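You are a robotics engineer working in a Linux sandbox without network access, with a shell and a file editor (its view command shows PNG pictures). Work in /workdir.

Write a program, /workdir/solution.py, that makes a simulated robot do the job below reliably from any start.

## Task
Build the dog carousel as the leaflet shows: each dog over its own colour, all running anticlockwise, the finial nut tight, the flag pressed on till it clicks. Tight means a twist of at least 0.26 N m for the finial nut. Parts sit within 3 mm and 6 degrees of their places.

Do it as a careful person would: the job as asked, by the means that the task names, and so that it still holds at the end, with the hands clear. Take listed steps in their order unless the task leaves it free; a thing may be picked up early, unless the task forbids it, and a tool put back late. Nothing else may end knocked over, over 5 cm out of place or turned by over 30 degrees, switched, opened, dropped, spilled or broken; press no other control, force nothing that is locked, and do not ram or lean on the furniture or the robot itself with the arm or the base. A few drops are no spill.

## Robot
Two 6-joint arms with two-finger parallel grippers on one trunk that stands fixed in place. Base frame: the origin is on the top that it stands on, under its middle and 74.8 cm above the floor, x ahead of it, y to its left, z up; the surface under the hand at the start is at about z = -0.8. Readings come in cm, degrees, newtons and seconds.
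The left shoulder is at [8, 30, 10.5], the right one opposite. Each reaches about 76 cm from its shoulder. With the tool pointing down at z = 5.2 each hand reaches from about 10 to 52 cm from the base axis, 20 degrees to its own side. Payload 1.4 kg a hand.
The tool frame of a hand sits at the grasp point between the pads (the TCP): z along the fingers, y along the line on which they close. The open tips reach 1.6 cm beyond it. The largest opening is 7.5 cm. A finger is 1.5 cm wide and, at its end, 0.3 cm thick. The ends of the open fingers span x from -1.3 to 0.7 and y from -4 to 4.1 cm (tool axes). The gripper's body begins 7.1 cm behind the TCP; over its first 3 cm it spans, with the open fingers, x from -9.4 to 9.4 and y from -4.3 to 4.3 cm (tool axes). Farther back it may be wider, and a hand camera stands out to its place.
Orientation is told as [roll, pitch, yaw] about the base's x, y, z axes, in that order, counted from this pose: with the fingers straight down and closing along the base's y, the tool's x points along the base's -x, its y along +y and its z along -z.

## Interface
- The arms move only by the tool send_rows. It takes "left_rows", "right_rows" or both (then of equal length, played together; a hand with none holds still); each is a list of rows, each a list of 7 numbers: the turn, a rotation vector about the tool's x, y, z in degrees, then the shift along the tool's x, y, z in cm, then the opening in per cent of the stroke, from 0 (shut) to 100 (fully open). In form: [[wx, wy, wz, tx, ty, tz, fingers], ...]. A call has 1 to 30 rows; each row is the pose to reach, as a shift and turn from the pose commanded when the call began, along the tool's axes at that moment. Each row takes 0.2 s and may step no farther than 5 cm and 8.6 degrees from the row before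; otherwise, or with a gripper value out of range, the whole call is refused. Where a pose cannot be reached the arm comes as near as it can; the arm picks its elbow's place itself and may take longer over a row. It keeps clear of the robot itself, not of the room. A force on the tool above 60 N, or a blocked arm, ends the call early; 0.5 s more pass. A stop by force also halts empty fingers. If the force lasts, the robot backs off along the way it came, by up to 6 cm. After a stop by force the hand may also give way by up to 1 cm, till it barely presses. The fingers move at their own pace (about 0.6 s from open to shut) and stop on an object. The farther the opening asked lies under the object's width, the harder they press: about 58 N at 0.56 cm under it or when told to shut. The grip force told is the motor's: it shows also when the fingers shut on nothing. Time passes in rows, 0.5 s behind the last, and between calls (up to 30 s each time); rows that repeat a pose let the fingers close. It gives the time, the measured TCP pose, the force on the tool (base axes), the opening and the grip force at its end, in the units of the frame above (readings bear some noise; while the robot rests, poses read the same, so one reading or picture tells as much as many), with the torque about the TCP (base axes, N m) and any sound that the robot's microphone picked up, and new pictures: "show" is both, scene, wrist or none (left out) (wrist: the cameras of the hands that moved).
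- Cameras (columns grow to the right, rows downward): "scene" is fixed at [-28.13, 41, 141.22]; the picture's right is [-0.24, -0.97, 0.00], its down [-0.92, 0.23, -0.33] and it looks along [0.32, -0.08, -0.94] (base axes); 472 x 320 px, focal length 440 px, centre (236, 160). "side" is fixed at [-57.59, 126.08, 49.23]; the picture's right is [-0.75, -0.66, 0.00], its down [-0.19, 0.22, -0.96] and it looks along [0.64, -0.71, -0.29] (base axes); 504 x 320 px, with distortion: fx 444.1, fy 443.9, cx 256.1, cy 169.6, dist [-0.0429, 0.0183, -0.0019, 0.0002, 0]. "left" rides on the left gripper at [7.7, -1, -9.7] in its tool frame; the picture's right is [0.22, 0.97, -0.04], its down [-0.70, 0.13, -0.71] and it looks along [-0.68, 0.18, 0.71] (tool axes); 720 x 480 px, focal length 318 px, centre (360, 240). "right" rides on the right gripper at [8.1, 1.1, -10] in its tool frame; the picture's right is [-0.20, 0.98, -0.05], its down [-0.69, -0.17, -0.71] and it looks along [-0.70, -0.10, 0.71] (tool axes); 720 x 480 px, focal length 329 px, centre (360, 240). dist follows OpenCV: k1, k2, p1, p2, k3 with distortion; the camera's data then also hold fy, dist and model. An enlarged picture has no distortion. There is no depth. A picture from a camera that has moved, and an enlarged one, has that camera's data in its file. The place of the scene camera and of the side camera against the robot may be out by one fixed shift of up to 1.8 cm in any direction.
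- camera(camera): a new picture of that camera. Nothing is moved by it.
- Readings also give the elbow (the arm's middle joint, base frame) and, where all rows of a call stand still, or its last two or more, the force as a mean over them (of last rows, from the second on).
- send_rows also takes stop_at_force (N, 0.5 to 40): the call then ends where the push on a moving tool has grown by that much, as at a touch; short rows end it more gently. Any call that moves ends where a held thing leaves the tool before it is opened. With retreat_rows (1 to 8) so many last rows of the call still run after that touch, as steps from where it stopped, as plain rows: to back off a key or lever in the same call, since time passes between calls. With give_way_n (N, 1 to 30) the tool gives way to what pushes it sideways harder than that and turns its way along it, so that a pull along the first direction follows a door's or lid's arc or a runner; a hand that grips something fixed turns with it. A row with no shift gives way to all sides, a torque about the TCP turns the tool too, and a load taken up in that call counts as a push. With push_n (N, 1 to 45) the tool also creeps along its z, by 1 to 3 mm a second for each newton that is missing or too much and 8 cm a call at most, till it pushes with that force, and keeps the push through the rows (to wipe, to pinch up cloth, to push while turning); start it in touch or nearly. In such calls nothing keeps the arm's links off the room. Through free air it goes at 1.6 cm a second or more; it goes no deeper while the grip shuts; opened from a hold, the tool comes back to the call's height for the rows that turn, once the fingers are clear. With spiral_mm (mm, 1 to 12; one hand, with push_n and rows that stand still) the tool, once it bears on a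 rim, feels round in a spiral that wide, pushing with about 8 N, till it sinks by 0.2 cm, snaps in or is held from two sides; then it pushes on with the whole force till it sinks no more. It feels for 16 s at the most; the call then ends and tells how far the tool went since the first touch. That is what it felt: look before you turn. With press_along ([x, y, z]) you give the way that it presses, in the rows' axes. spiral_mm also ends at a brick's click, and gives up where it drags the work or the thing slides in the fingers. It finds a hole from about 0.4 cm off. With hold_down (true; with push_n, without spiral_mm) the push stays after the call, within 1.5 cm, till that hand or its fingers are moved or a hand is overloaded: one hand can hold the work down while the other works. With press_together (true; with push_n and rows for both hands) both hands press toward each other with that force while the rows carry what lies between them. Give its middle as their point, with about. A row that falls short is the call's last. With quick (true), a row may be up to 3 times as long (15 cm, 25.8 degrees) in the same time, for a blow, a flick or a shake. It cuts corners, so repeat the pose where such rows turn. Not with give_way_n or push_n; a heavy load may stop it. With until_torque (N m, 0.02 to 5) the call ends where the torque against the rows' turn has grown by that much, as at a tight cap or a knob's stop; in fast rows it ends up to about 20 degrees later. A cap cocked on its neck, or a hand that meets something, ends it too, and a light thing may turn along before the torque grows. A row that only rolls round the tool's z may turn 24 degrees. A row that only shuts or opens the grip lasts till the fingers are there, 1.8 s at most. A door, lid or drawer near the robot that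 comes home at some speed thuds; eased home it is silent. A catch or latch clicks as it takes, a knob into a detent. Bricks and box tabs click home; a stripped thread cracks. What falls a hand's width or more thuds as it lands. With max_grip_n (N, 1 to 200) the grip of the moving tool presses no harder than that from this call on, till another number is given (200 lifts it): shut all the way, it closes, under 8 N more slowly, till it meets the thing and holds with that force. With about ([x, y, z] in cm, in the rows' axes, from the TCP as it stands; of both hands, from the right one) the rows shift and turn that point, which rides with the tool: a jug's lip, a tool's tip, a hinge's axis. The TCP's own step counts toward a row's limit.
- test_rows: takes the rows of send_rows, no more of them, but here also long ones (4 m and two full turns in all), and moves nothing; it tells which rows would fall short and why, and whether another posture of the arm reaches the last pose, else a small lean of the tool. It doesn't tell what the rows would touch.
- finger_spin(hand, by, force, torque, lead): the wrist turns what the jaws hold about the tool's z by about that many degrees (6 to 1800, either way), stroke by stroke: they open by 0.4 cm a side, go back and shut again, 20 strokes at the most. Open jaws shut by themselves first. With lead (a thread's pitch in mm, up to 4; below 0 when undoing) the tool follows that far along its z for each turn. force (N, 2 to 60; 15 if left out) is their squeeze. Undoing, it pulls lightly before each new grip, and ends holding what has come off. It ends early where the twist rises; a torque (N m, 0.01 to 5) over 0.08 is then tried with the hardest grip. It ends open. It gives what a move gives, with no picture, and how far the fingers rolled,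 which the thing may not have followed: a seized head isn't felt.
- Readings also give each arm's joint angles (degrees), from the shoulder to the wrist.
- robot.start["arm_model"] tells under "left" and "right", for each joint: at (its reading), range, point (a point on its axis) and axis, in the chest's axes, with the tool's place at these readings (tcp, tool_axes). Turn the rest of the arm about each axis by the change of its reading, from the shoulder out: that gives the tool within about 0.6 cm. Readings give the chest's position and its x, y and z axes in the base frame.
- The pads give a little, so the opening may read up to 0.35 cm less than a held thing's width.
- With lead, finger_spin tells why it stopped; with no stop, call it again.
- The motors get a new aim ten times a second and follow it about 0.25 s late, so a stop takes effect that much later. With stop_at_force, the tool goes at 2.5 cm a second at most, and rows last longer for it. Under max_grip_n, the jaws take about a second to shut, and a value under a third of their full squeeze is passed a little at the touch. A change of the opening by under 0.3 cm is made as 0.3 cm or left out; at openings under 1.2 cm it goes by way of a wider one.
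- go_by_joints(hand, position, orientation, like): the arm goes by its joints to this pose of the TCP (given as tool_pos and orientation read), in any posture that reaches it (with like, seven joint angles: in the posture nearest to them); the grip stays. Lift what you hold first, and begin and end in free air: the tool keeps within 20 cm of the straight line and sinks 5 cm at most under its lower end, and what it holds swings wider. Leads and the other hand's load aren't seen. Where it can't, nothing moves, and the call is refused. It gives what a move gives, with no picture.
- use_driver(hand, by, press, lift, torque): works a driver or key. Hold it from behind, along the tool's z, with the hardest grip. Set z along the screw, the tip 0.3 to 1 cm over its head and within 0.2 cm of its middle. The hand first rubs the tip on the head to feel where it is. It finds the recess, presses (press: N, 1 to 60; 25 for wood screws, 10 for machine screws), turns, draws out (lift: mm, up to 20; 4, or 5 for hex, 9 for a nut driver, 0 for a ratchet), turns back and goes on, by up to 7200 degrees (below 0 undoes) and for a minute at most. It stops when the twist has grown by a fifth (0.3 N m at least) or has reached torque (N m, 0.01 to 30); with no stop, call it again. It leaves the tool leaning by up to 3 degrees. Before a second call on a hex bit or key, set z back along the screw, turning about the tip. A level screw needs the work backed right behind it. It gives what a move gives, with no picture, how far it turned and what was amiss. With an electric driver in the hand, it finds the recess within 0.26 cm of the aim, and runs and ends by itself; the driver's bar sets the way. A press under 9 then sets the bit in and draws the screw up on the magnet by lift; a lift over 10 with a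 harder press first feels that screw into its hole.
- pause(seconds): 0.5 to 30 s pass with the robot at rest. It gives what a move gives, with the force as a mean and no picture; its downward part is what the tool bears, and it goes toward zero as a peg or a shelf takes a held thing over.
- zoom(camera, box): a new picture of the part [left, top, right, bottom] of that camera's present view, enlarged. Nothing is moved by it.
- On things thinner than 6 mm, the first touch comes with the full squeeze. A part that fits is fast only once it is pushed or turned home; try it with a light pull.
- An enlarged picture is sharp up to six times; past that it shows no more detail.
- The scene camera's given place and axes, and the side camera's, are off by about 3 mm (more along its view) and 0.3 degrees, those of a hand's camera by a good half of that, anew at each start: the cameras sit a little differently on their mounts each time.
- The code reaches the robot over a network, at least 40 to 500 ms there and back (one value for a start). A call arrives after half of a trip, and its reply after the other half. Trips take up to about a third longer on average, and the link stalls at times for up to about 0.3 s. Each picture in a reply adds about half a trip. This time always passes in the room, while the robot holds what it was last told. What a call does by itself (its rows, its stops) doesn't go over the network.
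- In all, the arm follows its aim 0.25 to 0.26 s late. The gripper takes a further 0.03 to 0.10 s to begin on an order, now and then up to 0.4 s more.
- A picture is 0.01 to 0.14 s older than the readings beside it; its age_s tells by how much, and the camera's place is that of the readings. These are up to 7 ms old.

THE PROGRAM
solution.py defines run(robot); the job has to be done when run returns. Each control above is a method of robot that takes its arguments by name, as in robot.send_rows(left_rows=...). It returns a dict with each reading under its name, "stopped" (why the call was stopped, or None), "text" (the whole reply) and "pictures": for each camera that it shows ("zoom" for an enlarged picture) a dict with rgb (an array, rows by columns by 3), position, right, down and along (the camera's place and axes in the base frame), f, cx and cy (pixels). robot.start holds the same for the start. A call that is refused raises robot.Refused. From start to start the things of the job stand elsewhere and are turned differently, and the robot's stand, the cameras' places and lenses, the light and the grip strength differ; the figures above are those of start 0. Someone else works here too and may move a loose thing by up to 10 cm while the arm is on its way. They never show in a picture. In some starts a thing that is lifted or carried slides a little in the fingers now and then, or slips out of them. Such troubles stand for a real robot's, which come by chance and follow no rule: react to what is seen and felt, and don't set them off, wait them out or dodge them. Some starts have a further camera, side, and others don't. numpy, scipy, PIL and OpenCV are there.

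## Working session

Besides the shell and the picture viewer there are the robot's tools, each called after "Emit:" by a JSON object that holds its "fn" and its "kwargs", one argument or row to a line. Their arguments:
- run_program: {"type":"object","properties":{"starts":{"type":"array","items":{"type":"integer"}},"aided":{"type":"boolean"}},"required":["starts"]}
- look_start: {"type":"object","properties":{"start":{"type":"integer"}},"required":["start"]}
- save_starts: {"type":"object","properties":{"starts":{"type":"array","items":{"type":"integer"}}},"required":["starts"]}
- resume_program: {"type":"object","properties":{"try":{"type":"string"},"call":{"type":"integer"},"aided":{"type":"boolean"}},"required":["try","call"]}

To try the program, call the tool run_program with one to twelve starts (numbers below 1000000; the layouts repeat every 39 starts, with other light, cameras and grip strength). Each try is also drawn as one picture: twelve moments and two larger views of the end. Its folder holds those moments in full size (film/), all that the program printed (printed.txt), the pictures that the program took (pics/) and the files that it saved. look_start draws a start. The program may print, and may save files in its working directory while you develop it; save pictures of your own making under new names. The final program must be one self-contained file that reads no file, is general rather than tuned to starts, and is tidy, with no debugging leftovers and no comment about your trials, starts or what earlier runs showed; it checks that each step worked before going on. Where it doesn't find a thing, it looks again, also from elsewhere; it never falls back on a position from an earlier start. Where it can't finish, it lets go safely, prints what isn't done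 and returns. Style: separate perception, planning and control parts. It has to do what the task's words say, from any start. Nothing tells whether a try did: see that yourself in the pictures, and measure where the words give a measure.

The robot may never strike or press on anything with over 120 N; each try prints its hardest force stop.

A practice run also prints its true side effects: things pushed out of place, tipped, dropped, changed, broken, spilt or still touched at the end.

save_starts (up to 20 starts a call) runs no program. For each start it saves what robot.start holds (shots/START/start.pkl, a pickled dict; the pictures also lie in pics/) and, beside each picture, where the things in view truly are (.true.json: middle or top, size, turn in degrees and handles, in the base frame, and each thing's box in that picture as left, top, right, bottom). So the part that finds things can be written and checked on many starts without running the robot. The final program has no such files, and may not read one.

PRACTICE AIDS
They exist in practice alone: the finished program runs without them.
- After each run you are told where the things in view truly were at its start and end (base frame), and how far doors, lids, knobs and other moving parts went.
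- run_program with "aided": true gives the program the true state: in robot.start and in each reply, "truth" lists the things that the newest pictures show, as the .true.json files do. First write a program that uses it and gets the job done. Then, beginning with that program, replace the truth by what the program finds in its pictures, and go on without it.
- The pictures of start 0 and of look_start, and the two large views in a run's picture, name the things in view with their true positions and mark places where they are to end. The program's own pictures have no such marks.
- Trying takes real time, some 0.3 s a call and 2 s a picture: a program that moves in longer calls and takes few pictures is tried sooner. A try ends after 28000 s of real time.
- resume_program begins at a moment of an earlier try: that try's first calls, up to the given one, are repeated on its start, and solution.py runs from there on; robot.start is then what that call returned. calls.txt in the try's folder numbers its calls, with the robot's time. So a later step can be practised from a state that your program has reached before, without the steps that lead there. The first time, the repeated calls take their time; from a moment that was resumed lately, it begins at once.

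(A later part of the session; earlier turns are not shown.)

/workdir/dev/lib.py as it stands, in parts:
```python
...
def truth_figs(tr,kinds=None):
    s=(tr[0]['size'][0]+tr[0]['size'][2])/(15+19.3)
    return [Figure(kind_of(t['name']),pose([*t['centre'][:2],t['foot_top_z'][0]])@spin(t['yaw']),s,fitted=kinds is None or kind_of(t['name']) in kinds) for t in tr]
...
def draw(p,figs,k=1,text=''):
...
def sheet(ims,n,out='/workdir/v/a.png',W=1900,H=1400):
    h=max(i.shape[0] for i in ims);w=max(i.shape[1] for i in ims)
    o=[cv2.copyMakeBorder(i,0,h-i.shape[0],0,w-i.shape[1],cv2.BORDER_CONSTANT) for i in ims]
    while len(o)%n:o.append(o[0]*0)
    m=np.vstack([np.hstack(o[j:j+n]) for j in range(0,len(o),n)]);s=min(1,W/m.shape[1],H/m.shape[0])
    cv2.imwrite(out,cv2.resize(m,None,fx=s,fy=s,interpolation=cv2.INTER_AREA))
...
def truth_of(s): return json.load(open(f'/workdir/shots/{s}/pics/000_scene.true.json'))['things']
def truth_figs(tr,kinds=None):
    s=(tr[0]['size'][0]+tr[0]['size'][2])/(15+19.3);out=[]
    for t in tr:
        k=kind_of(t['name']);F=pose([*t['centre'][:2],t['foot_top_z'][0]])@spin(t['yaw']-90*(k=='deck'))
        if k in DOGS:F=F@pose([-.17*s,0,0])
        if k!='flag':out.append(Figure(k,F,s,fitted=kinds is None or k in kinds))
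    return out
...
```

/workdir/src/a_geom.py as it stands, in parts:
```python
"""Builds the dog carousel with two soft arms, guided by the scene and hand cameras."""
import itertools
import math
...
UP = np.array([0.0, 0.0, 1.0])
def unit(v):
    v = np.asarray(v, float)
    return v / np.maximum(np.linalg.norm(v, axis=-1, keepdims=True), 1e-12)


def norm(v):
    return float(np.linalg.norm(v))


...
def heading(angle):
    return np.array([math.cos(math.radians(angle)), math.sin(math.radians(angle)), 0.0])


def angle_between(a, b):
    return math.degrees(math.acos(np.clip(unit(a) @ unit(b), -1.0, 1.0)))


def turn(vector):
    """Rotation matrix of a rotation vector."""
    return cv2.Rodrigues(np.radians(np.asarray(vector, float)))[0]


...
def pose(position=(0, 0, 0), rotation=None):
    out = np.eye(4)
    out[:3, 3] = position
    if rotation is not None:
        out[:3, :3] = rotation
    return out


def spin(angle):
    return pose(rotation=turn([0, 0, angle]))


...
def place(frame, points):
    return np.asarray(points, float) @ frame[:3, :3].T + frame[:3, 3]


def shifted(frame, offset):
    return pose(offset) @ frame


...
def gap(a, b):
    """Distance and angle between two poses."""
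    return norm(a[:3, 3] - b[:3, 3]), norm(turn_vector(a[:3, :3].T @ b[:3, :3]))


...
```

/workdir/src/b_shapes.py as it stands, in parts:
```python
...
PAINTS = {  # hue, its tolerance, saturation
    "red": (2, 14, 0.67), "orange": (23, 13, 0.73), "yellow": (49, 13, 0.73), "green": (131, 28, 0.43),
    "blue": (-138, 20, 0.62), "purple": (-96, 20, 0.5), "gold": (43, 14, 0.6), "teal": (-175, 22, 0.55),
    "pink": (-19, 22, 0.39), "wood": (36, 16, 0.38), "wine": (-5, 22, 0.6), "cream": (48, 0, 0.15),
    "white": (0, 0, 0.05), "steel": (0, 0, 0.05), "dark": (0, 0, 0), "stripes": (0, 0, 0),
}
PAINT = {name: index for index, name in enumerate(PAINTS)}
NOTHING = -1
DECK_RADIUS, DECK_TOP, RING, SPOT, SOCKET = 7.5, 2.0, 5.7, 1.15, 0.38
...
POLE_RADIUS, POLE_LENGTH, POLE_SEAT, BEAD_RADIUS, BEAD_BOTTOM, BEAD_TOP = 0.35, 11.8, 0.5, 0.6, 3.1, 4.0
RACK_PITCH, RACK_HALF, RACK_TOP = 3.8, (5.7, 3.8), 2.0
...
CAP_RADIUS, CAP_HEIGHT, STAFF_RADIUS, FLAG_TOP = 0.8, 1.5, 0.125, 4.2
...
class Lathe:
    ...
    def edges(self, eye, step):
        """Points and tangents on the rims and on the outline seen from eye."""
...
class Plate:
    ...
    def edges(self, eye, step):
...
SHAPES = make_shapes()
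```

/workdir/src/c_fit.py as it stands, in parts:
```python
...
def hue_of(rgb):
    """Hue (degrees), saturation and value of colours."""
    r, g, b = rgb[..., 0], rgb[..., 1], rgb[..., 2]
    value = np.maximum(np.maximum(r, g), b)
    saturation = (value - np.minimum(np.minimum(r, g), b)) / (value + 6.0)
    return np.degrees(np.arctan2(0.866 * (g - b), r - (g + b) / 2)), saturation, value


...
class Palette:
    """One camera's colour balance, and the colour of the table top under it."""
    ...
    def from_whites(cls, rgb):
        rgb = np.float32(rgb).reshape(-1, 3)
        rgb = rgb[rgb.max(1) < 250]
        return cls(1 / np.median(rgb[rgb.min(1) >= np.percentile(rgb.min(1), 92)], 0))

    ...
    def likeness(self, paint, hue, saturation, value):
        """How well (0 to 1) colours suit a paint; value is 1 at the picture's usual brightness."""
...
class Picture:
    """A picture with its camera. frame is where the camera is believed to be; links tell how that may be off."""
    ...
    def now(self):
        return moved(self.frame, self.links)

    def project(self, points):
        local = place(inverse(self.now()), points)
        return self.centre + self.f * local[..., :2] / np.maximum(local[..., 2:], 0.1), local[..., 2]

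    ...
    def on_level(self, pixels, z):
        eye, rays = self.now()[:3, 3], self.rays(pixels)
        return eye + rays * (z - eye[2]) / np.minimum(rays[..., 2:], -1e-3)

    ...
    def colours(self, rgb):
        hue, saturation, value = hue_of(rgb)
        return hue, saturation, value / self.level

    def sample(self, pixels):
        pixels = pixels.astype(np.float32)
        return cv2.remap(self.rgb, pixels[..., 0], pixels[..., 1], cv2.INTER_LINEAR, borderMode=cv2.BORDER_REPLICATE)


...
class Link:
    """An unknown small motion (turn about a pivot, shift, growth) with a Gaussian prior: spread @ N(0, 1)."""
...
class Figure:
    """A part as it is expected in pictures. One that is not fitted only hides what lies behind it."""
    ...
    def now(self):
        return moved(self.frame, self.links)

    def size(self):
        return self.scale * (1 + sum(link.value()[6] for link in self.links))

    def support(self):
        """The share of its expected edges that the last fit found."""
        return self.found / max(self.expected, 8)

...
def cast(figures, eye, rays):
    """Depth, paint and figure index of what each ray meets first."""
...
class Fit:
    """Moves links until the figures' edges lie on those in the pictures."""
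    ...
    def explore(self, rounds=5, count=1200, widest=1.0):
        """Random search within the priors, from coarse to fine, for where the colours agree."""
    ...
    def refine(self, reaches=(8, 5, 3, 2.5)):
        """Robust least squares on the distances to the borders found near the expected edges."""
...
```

View /workdir/v/c6.png

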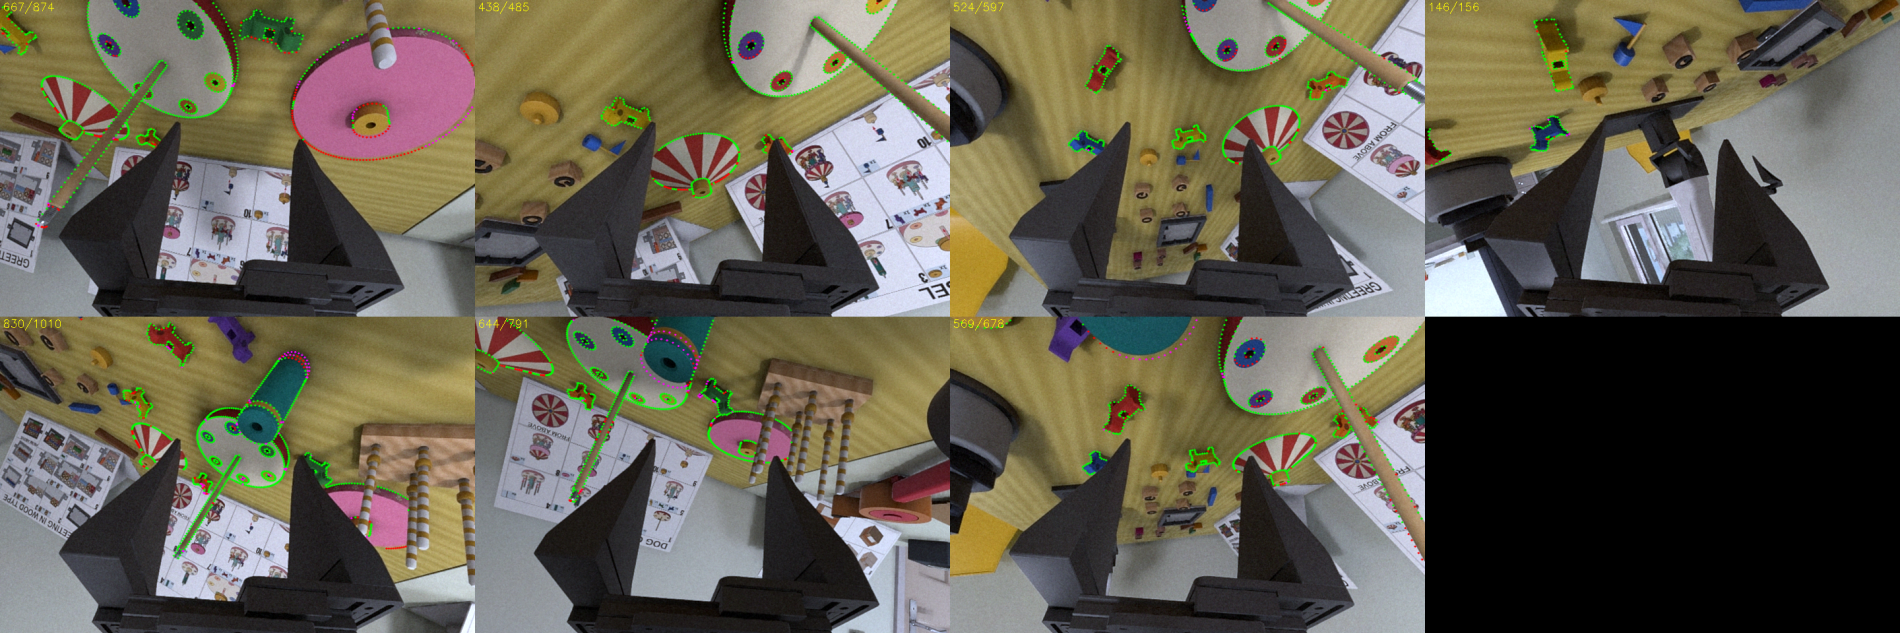

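```bash
cd /workdir && cat >> src/b_shapes.py <<'E'
MAIN_PAINT = {"foot": "gold", "column": "teal", "pole": "white", "ceiling": "pink", "roof": "red", "nut": "gold",
              "flag": "blue", **{colour: colour for colour in DOGS}}
RACK_HOLES = np.array([[x * RACK_PITCH, y * RACK_PITCH, POLE_SEAT] for x in (-1, 0, 1) for y in (-0.5, 0.5)])


def outline_points(kind, step=0.5):
    return np.vstack([surface.edges(1e3 * UP, step)[0] + offset for surface, offset in SHAPES[kind]])


def middle_of(kind):
    return SHAPES[kind][0][0].middle


@functools.cache
def rests(kind):
    """The poses in which a part can lie, its middle over the origin; the usual ones come first."""
    upright = (0, 0, -1)
    downs = {"column": [upright, (1, 0, 0)], "pole": [(1, 0, 0.033)], "nut": [upright, (1, 0, 0), (0.76, 0, 0.65)],
             "flag": [(0.34, 0.94, 0), (0.34, -0.94, 0), upright],
             **dict.fromkeys(DOGS, [upright, (0, 1, 0), (0, -1, 0), (-0.087, 0, 1)])}
    out = []
    for down in unit(downs.get(kind, [upright])):
        axis = np.cross(down, -UP)
        frame = pose(rotation=turn(unit(axis) * angle_between(down, -UP))) @ pose(-middle_of(kind))
        out.append(shifted(frame, -UP * place(frame, outline_points(kind, 0.1))[:, 2].min()))
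    return out


def scaled(frame, scale):
    return pose(frame[:3, 3] * scale, frame[:3, :3])


def is_round(kind, frame):
    """Whether a part looks the same however it is turned on the table."""
    return kind not in DOGS + ("flag", "deck", "rack") and abs(frame[2, 2]) > 0.95
E
sed -i 's/^import itertools/import functools\nimport itertools/' src/a_geom.py
cat > src/c_search.py <<'E'


# ======================================================================================
# Perception: searching the table
# ======================================================================================

class Plan:
    """A grid over the table onto which a picture can be laid as seen from above."""

    def __init__(self, picture, low, high, cell):
        self.picture, self.low, self.cell = picture, np.array(low, float), cell
        self.shape = tuple(np.ceil((np.array(high) - self.low) / cell).astype(int))

    def lay(self, image, z):
        corners = np.float32([[0, 0], [0, 50], [50, 0], [50, 50]])
        pixels = self.picture.project(self.point(corners[:, ::-1], z))[0]
        warp = cv2.getPerspectiveTransform(corners, np.float32(pixels))
        return cv2.warpPerspective(np.float32(image), warp, self.shape[::-1], flags=cv2.WARP_INVERSE_MAP | 1)

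    def point(self, index, z):
        return np.insert(self.low + np.asarray(index, float) * self.cell, 2, z, axis=-1)

    def fetched(self, layer, offset):
        """The layer's values at a fixed offset from each cell."""
        shift = np.float32([[1, 0, -offset[1] / self.cell], [0, 1, -offset[0] / self.cell]])
        return cv2.warpAffine(layer, shift, self.shape[::-1], flags=cv2.INTER_NEAREST)

    def blurred(self, layer, width):
        return cv2.GaussianBlur(layer, (0, 0), width / self.cell)

    def peaks(self, scores, angles, z, count):
        """The best few separate poses, from one score layer for each angle."""
        best, angle = np.full(self.shape, -np.inf, np.float32), np.zeros(self.shape, np.float32)
        for score, own in zip(scores, angles):
            angle[score > best] = own
            best = np.maximum(best, score)
        for _ in range(count):
            at = np.unravel_index(best.argmax(), self.shape)
            yield pose(self.point(at, z)) @ spin(angle[at])
            cv2.circle(best, (int(at[1]), int(at[0])), int(3 / self.cell), -1e9, -1)


def disc(radius):
    return cv2.getStructuringElement(cv2.MORPH_ELLIPSE, (2 * int(radius) + 1,) * 2)


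def stitched(whole, tiles, factor):
    """The data of one large picture made of a camera's whole view and enlarged parts of it."""
    rgb = cv2.resize(np.asarray(whole["rgb"]), None, fx=factor, fy=factor, interpolation=cv2.INTER_LINEAR)
    out = {**whole, "rgb": rgb, **{key: whole[key] * factor for key in ("f", "cx", "cy")}}
    for tile in tiles:
        k = out["f"] / tile["f"]
        x, y = (out[key] - 0.5 - k * (tile[key] - 0.5) for key in ("cx", "cy"))
        cv2.warpAffine(np.asarray(tile["rgb"]), np.float32([[k, 0, x], [0, k, y]]), rgb.shape[1::-1], rgb,
                       borderMode=cv2.BORDER_TRANSPARENT)
    return out


def rack_figures(frame, scale, links, holes):
    poles = [Figure("pole", frame @ pose(RACK_HOLES[k] * scale), scale, links) for k in holes]
    return [Figure("rack", frame, scale, links)] + poles


class Search:
    """Looks for things in one picture of the table."""

    def __init__(self, picture, table, low, high):
        self.picture, self.table, self.low, self.high = picture, table, low, high
        self.eye = picture.now()[:3, 3]
        self.sharpness = picture.f / picture.project(picture.on_level(picture.size / 2, table))[1]
        self.colours = picture.colours(cv2.GaussianBlur(picture.rgb, (0, 0), 0.8))
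        self.like = functools.cache(lambda name: np.float32(picture.palette.likeness(PAINT[name], *self.colours)))
        self.taken = np.zeros(picture.rgb.shape[:2], np.uint8)
        self.known = []

    def take(self, figures):
        """Marks things as known, so that nothing else is looked for where they are."""
        for figure in figures:
            self.known.append(Figure(figure.kind, figure.now(), figure.size(), fitted=False))
            pixels, depth = self.picture.project(place(figure.now(), outline_points(figure.kind) * figure.size()))
            low, high = np.clip([pixels.min(0) - 3, pixels.max(0) + 4], 0, self.picture.size).astype(int)
            grid = np.mgrid[low[0]:high[0]:2, low[1]:high[1]:2].reshape(2, -1).T
            if len(grid) and depth.min() > 2:
                x, y = grid[cast([figure], self.eye, self.picture.rays(grid))[2] >= 0].T
                patch = np.zeros((high - low)[::-1], np.uint8)
                patch[y - low[1], x - low[0]] = 1
                self.taken[low[1]:high[1], low[0]:high[0]] |= cv2.dilate(patch, disc(2))

    def deck(self, scale, scale_spread):
        plan, z = Plan(self.picture, self.low, self.high, 0.4), self.table + DECK_TOP
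        layers = {name: plan.blurred(plan.lay(self.like(name), z), 0.5) for name in DOGS}
        angles = range(0, 360, 8)
        scores = (sum(np.sqrt(plan.fetched(layers[name], RING * scale * heading(angle + 60 * k)) + 1e-4)
                      for k, name in enumerate(DOGS)) for angle in angles)
        decks = [Figure("deck", frame, scale, [Link(frame[:3, 3], [0, 0, 4, 0.4, 0.4, 0, scale_spread])])
                 for frame in plan.peaks(scores, angles, self.table, 3)]
        for deck in decks:
            Fit([self.picture], [deck]).explore(3, 300).refine((5, 3, 2.5))
        deck = max(decks, key=Figure.support)
        return deck if deck.support() > 0.45 else None

    def rack(self, scale, holes):
        """The rack, found by the poles that stand in the given holes."""
        plan = Plan(self.picture, self.low, self.high, 0.2)
        white, gold = (cv2.morphologyEx(layer, cv2.MORPH_TOPHAT, disc(0.8 * self.sharpness)) * (1 - self.taken)
                       for layer in (np.float32(-self.colours[1]), self.like("gold")))
        white = white * self.like("white") * (1 - self.print_mask)
        white, gold = (plan.blurred(sum(plan.lay(layer, self.table + z * scale) for z in np.arange(4, 12.2, 0.45)),
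                                    0.15) for layer in (white, gold))
        pole = np.sqrt(white * np.sqrt(gold + 0.3) + 1e-6)
        angles = np.arange(0, 180 if len(holes) == len(RACK_HOLES) else 360, 4)
        scores = (sum(plan.fetched(pole, hole) for hole in place(spin(angle), RACK_HOLES[holes] * scale))
                  for angle in angles)
        racks = [rack_figures(frame, scale, [Link(frame[:3, 3], [0, 0, 2, 0.2, 0.2, 0])], holes)
                 for frame in plan.peaks(scores, angles, self.table, 4)]
        for figures in racks:
            Fit([self.picture], figures + self.known).refine((4, 2.5))
        best = max(racks, key=support_of)
        return best[0] if support_of(best) > 0.2 else None

    def part(self, kind, scale, shunned=()):
        """The loose part of this kind, as a fitted figure, or None."""
        guesses = sorted((guess for spot in self._spots(kind) for guess in self._guesses(kind, scale, spot)
                          if all(norm(guess[1][:2, 3] - other[:2]) > 2 for other in shunned)), key=lambda g: -g[0])
        best, most = None, 0.0
        for score, frame in guesses[:5]:
            if score > max(0.25, guesses[0][0] - 0.2):
                figure = Figure(kind, frame, scale, [sliding(kind, frame, scale, 6, 0.3)])
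                Fit([self.picture], [figure] + self.known).refine((5, 3, 2.5))
                figure.merit = score + figure.support()
                if figure.support() > 0.45 and figure.found > 10 and figure.merit > most:
                    best, most = figure, figure.merit
        return best if most > 0.95 else None

    def _spots(self, kind):
        """Pixels in the middle of patches that have the part's colour and about its size."""
        like = self.like(MAIN_PAINT[kind])
        if kind == "pole":
            like = cv2.morphologyEx(like, cv2.MORPH_TOPHAT, disc(0.8 * self.sharpness))
        mask = np.uint8(like > 0.35) * (1 - self.taken) * (1 - self.print_mask)
        mask = cv2.morphologyEx(mask, cv2.MORPH_OPEN, disc(max(1, 0.15 * self.sharpness)))
        join = {"roof": 1.2, "pole": 0.7, "flag": 0.2}.get(kind, 0.4)
        _, _, stats, centres = cv2.connectedComponentsWithStats(cv2.dilate(mask, disc(join * self.sharpness)))
        span = np.hypot(stats[:, 2], stats[:, 3]) / self.sharpness - 2.8 * join
        usual = 2 * (CAP_RADIUS * 1.4 if kind == "flag" else SHAPES[kind][0][0].bound)
        where = self.picture.on_level(centres, self.table)[:, :2]
        fits = (span > 0.45 * usual) & (span < 2.5 * usual) & ((where > self.low) & (where < self.high)).all(1)
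        fits[0] = False
        return centres[fits][np.argsort(np.abs(np.log(span[fits] / usual)))[:8]]

    def _guesses(self, kind, scale, spot):
        """Scores and poses of the part's likeness laid over a spot, for every way that it may lie."""
        bound = SHAPES[kind][0][0].bound
        half, free = (30, 18) if kind == "pole" else (18, 12)
        step = 1.3 * bound * self.picture.f / self.picture.project(self.picture.on_level(spot, self.table))[1] / half
        grid = np.float32(spot + step * np.stack(np.mgrid[-half - free:half + free + 1,
                                                          -half - free:half + free + 1][::-1], -1))
        window = functools.cache(lambda name: cv2.remap(self.like(name), grid, None, cv2.INTER_LINEAR))
        untaken = 1 - np.float32(cv2.remap(self.taken, grid, None, cv2.INTER_NEAREST))
        rays = self.picture.rays(grid[free:-free, free:-free]).reshape(-1, 3)

        def share(name, mask):
            return cv2.matchTemplate(window(name) * untaken, np.float32(mask), cv2.TM_CCORR)

        for rest in rests(kind):
            height = self.table + place(rest, middle_of(kind))[2] * scale
            found = []
            for angle in [0] if is_round(kind, rest) else range(0, 360, 6 if kind == "pole" else 15):
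                frame = pose([*self.picture.on_level(spot, height)[:2], self.table]) @ spin(angle) @ scaled(rest, scale)
                paints = cast([Figure(kind, frame, scale)], self.eye, rays)[1].reshape(2 * half + 1, -1)
                body = np.uint8(paints != NOTHING)
                ring = cv2.dilate(body, disc(3)) - cv2.dilate(body, disc(1))
                score = sum(share(list(PAINTS)[p], paints == p) for p in np.unique(paints[body > 0])) / body.sum()
                score -= share(MAIN_PAINT[kind], ring) / ring.sum()
                y, x = np.unravel_index(score.argmax(), score.shape)
                shift = self.picture.on_level(grid[y + half, x + half], height) - self.picture.on_level(spot, height)
                found.append((float(score[y, x]), shifted(frame, shift)))
            yield from (guess for k, guess in enumerate(found)
                        if guess[0] >= max(found[k - 1][0], found[(k + 1) % len(found)][0]))

    @functools.cached_property
    def print_mask(self):
        """Where printed paper is seen: white with fine dark lines, drawings and all."""
        shrink = min(1.0, 3.0 / self.sharpness)
        value, reach = np.float32(self.colours[2]), disc(max(2, 0.25 * self.sharpness))
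        lines = cv2.morphologyEx(value, cv2.MORPH_BLACKHAT, reach) > 0.22 * value + 0.03
        paper = np.float32(self.colours[1] < 0.13) * (value > 0.55)
        lines, paper = (cv2.resize(np.float32(layer), None, fx=shrink, fy=shrink, interpolation=cv2.INTER_AREA)
                        for layer in (lines, paper * (1 - self.taken)))
        cm = self.sharpness * shrink
        paper = cv2.morphologyEx(np.uint8(paper > 0.5), cv2.MORPH_OPEN, disc(0.5 * cm))
        busy = cv2.GaussianBlur(lines * cv2.morphologyEx(paper, cv2.MORPH_CLOSE, disc(cm)), (0, 0), 3 * cm) > 0.008
        sheets = cv2.morphologyEx(paper * busy, cv2.MORPH_CLOSE, disc(0.7 * cm))
        out = np.zeros(value.shape, np.uint8)
        for contour in cv2.findContours(sheets, cv2.RETR_EXTERNAL, cv2.CHAIN_APPROX_SIMPLE)[0]:
            if cv2.contourArea(contour) > 150 * cm * cm:
                cv2.fillPoly(out, [np.int32((contour + 0.5) / shrink)], 1)
        return out
E
cat >> src/c_fit.py <<'E'


def support_of(figures):
    return sum(figure.found for figure in figures) / max(sum(figure.expected for figure in figures), 8)


def sliding(kind, frame, scale, angle, distance):
    """The freedom of a thing to slide and turn on the table."""
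    pivot = place(frame, middle_of(kind) * scale)
    return Link(pivot, [0, 0, 0 if is_round(kind, frame) else angle, distance, distance, 0])
E
cat > dev/u3.py <<'E'
exec(open('dev/lib.py').read())
def survey(run,s):
    L=pickle.load(open(f'runs/0{run}_start{s}/log.pkl','rb'));tr=truth_of(s);t0=time.time()
    sc=[e['r']['pictures']['scene'] for e in L if e['tag']=='scene'][0];pal=Palette.from_whites(sc['rgb'])
    p=Picture(stitched(sc,[e['r']['pictures']['zoom'] for e in L if e['tag']=='tile'],3),pal);z=tr[0]['foot_top_z'][0]
    S=Search(p,z,(5,-40),(65,85));deck=S.deck(.97,.03)
    if deck is None: print(s,'no deck');return p,[],S
    c=deck.now()[:3,3];g=c+np.array([r*heading(a) for r in range(9,24,2) for a in range(90,271,6)]);col=p.sample(p.project(g)[0][None])[0]
    pal.table=np.median(col[hue_of(col)[1]>.15],0)
    S=Search(p,z,c[:2]-[55,55],c[:2]+[30,55]);S.take([deck]);k=deck.size();figs=[deck];T=truth_figs(tr);off=c-T[0].frame[:3,3];msg=f'{s} s {k:.3f}/{T[0].scale:.3f} {deck.support():.2f} t{time.time()-t0:.1f}'
    for kind in('ceiling','roof','column','rack','foot')+DOGS+('nut','flag'):
        f=S.rack(k,list(range(6))) if kind=='rack' else S.part(kind,k)
        if f is None: msg+=f' {kind.upper()}?';continue
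        fs=rack_figures(f.now(),k,[],range(6)) if kind=='rack' else [f];S.take(fs);figs+=fs
        t=[x for x in T if x.kind==fs[-1].kind];msg+=f' {kind[:3]}{f.support():.1f}/{getattr(f,"merit",0):.1f}'
        if t:
            d,a=min(gap(shifted(fs[-1].now(),-off),x.frame) for x in t)
            if d>.6 or (kind in DOGS and a>6): msg+=f'[{d:.1f},{a:.0f}]'
    print(msg,'%.1fs'%(time.time()-t0));return p,figs,S
if __name__=='__main__':
  ims=[]
  for a in sys.argv[2:]:
    run,s=map(int,a.split(':'));p,figs,S=survey(run,s);im=draw(p,figs,text=a) if figs else np.uint8(p.rgb)
    im[cv2.morphologyEx(S.print_mask,cv2.MORPH_GRADIENT,disc(2))>0]=(255,0,0);ims.append(im)
    pickle.dump([(f.kind,f.now(),f.size()) for f in figs],open(f'dev/sv{s}.pkl','wb'))
  sheet(ims,2,sys.argv[1],H=2000)
E
export OMP_NUM_THREADS=1; python3 dev/u3.py v/a.png 13:1 13:3 13:6 13:9 13:11 13:31 & python3 dev/u3.py v/b.png 12:4 12:44 12:70 12:119 12:55 12:25; wait
```

```text
1 s 0.962/0.948 0.88 t1.4 cei0.8/1.7 roo1.0/1.9 col0.7/1.4 rac0.2/0.0 foo1.0/1.8 red1.0/1.8 ora1.0/1.8 yel0.9/1.8 gre0.9/1.6 blu0.9/1.7 pur0.8/1.5 nut1.0/1.6 fla0.6/1.2 4.5s
3 s 0.987/0.974 0.94 t1.6 cei0.7/1.5 roo1.0/1.9 col0.5/1.3 rac0.2/0.0 foo0.9/1.8 red0.9/1.6 ora1.0/1.7 yel1.0/1.8 gre0.9/1.7 blu1.0/1.8 pur0.9/1.7 nut1.0/1.8 fla0.7/1.4 4.9s
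6 s 1.010/1.000 0.94 t1.2 cei0.5/1.4 roo1.0/1.8 col0.6/1.3 rac0.1/0.0 FOOT? red1.0/1.6 ora1.0/1.7 yel0.9/1.6 gre0.9/1.7 blu1.0/1.8 pur0.9/1.6 NUT? fla0.7/1.4 5.3s
9 s 0.935/0.927 0.87 t1.4 cei0.9/1.8 roo1.0/1.8 col0.6/1.3 rac0.1/0.0 foo0.8/1.8 red0.9/1.7 ora0.9/1.7 yel1.0/1.8[2.7,175] gre0.8/1.5 blu0.8/1.6[15.7,178] pur0.9/1.6 nut1.0/1.9 fla0.5/1.2 4.5s
11 s 0.945/0.933 0.90 t1.8 cei0.7/1.7 roo1.0/1.9 col0.6/1.3 rac0.4/0.0 foo0.9/1.8 red0.9/1.7 ora0.9/1.8[2.8,175] yel0.9/1.8 gre0.8/1.5 blu0.9/1.7[2.8,180] pur0.8/1.5 nut0.9/1.7 fla0.6/1.2 4.8s
31 s 0.947/0.933 0.88 t1.7 cei0.8/1.6 roo1.0/1.9 col0.6/1.3 rac0.2/0.0 foo0.8/1.6 red1.0/1.8 ora1.0/1.9[2.7,180] yel0.9/1.7[2.7,180] gre1.0/1.7[2.7,175] blu0.8/1.6[24.1,177] pur1.0/1.6 nut1.0/1.7 FLAG? 5.4s
4 s 0.980/0.971 0.93 t1.6 cei0.7/1.7 roo0.9/1.6 col0.6/1.3 rac0.2/0.0 foo0.7/1.7 red1.0/1.9 ora0.9/1.8 yel0.9/1.8 gre0.9/1.7 blu0.9/1.7 pur0.9/1.6 nut0.8/1.7 fla0.6/1.2 5.1s
44 s 0.964/0.953 0.94 t1.4 cei0.7/1.6 roo1.0/1.8 col0.6/1.3 rac0.2/0.0 foo0.9/1.8 red1.0/1.7[2.8,175] ora0.9/1.7[2.8,175] yel0.9/1.9 gre0.8/1.6 blu0.9/1.8 pur1.0/1.7 nut0.9/1.8 fla0.6/1.3 4.9s
70 s 0.949/0.933 0.97 t1.8 cei0.7/1.5 roo1.0/1.9 col0.6/1.3 rac0.4/0.0[0.9,51] foo0.8/1.7 red0.9/1.8 ora1.0/1.8 yel1.0/1.8 gre0.9/1.7 blu1.0/1.8 pur0.9/1.7 nut0.9/1.7 fla0.7/1.4 4.9s
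119 s 1.001/0.988 0.90 t1.5 cei0.5/1.3 roo1.0/1.8 COLUMN? rac0.2/0.0 FOOT? red1.0/1.8 ora1.0/1.8 yel1.0/1.8 gre1.0/1.8 blu1.0/1.8 pur1.0/1.7 NUT? fla0.6/1.3 4.9s
55 s 0.973/0.959 0.95 t1.5 cei0.7/1.6 roo1.0/1.9 col0.7/1.4 rac0.2/0.0 foo0.8/1.8 red1.0/1.9 ora1.0/1.8 yel1.0/1.8 gre0.8/1.6 blu0.9/1.8 pur0.9/1.7 nut0.8/1.6 fla0.7/1.3 5.1s
25 s 0.949/0.945 0.95 t1.7 cei0.6/1.5 roo1.0/1.7 COLUMN? RACK? foo0.9/1.7 red1.0/1.8 ora0.9/1.7 yel1.0/1.8[2.7,175] gre0.9/1.6 blu0.9/1.6 pur0.8/1.5 nut0.9/1.8 fla0.7/1.3 5.2s
```

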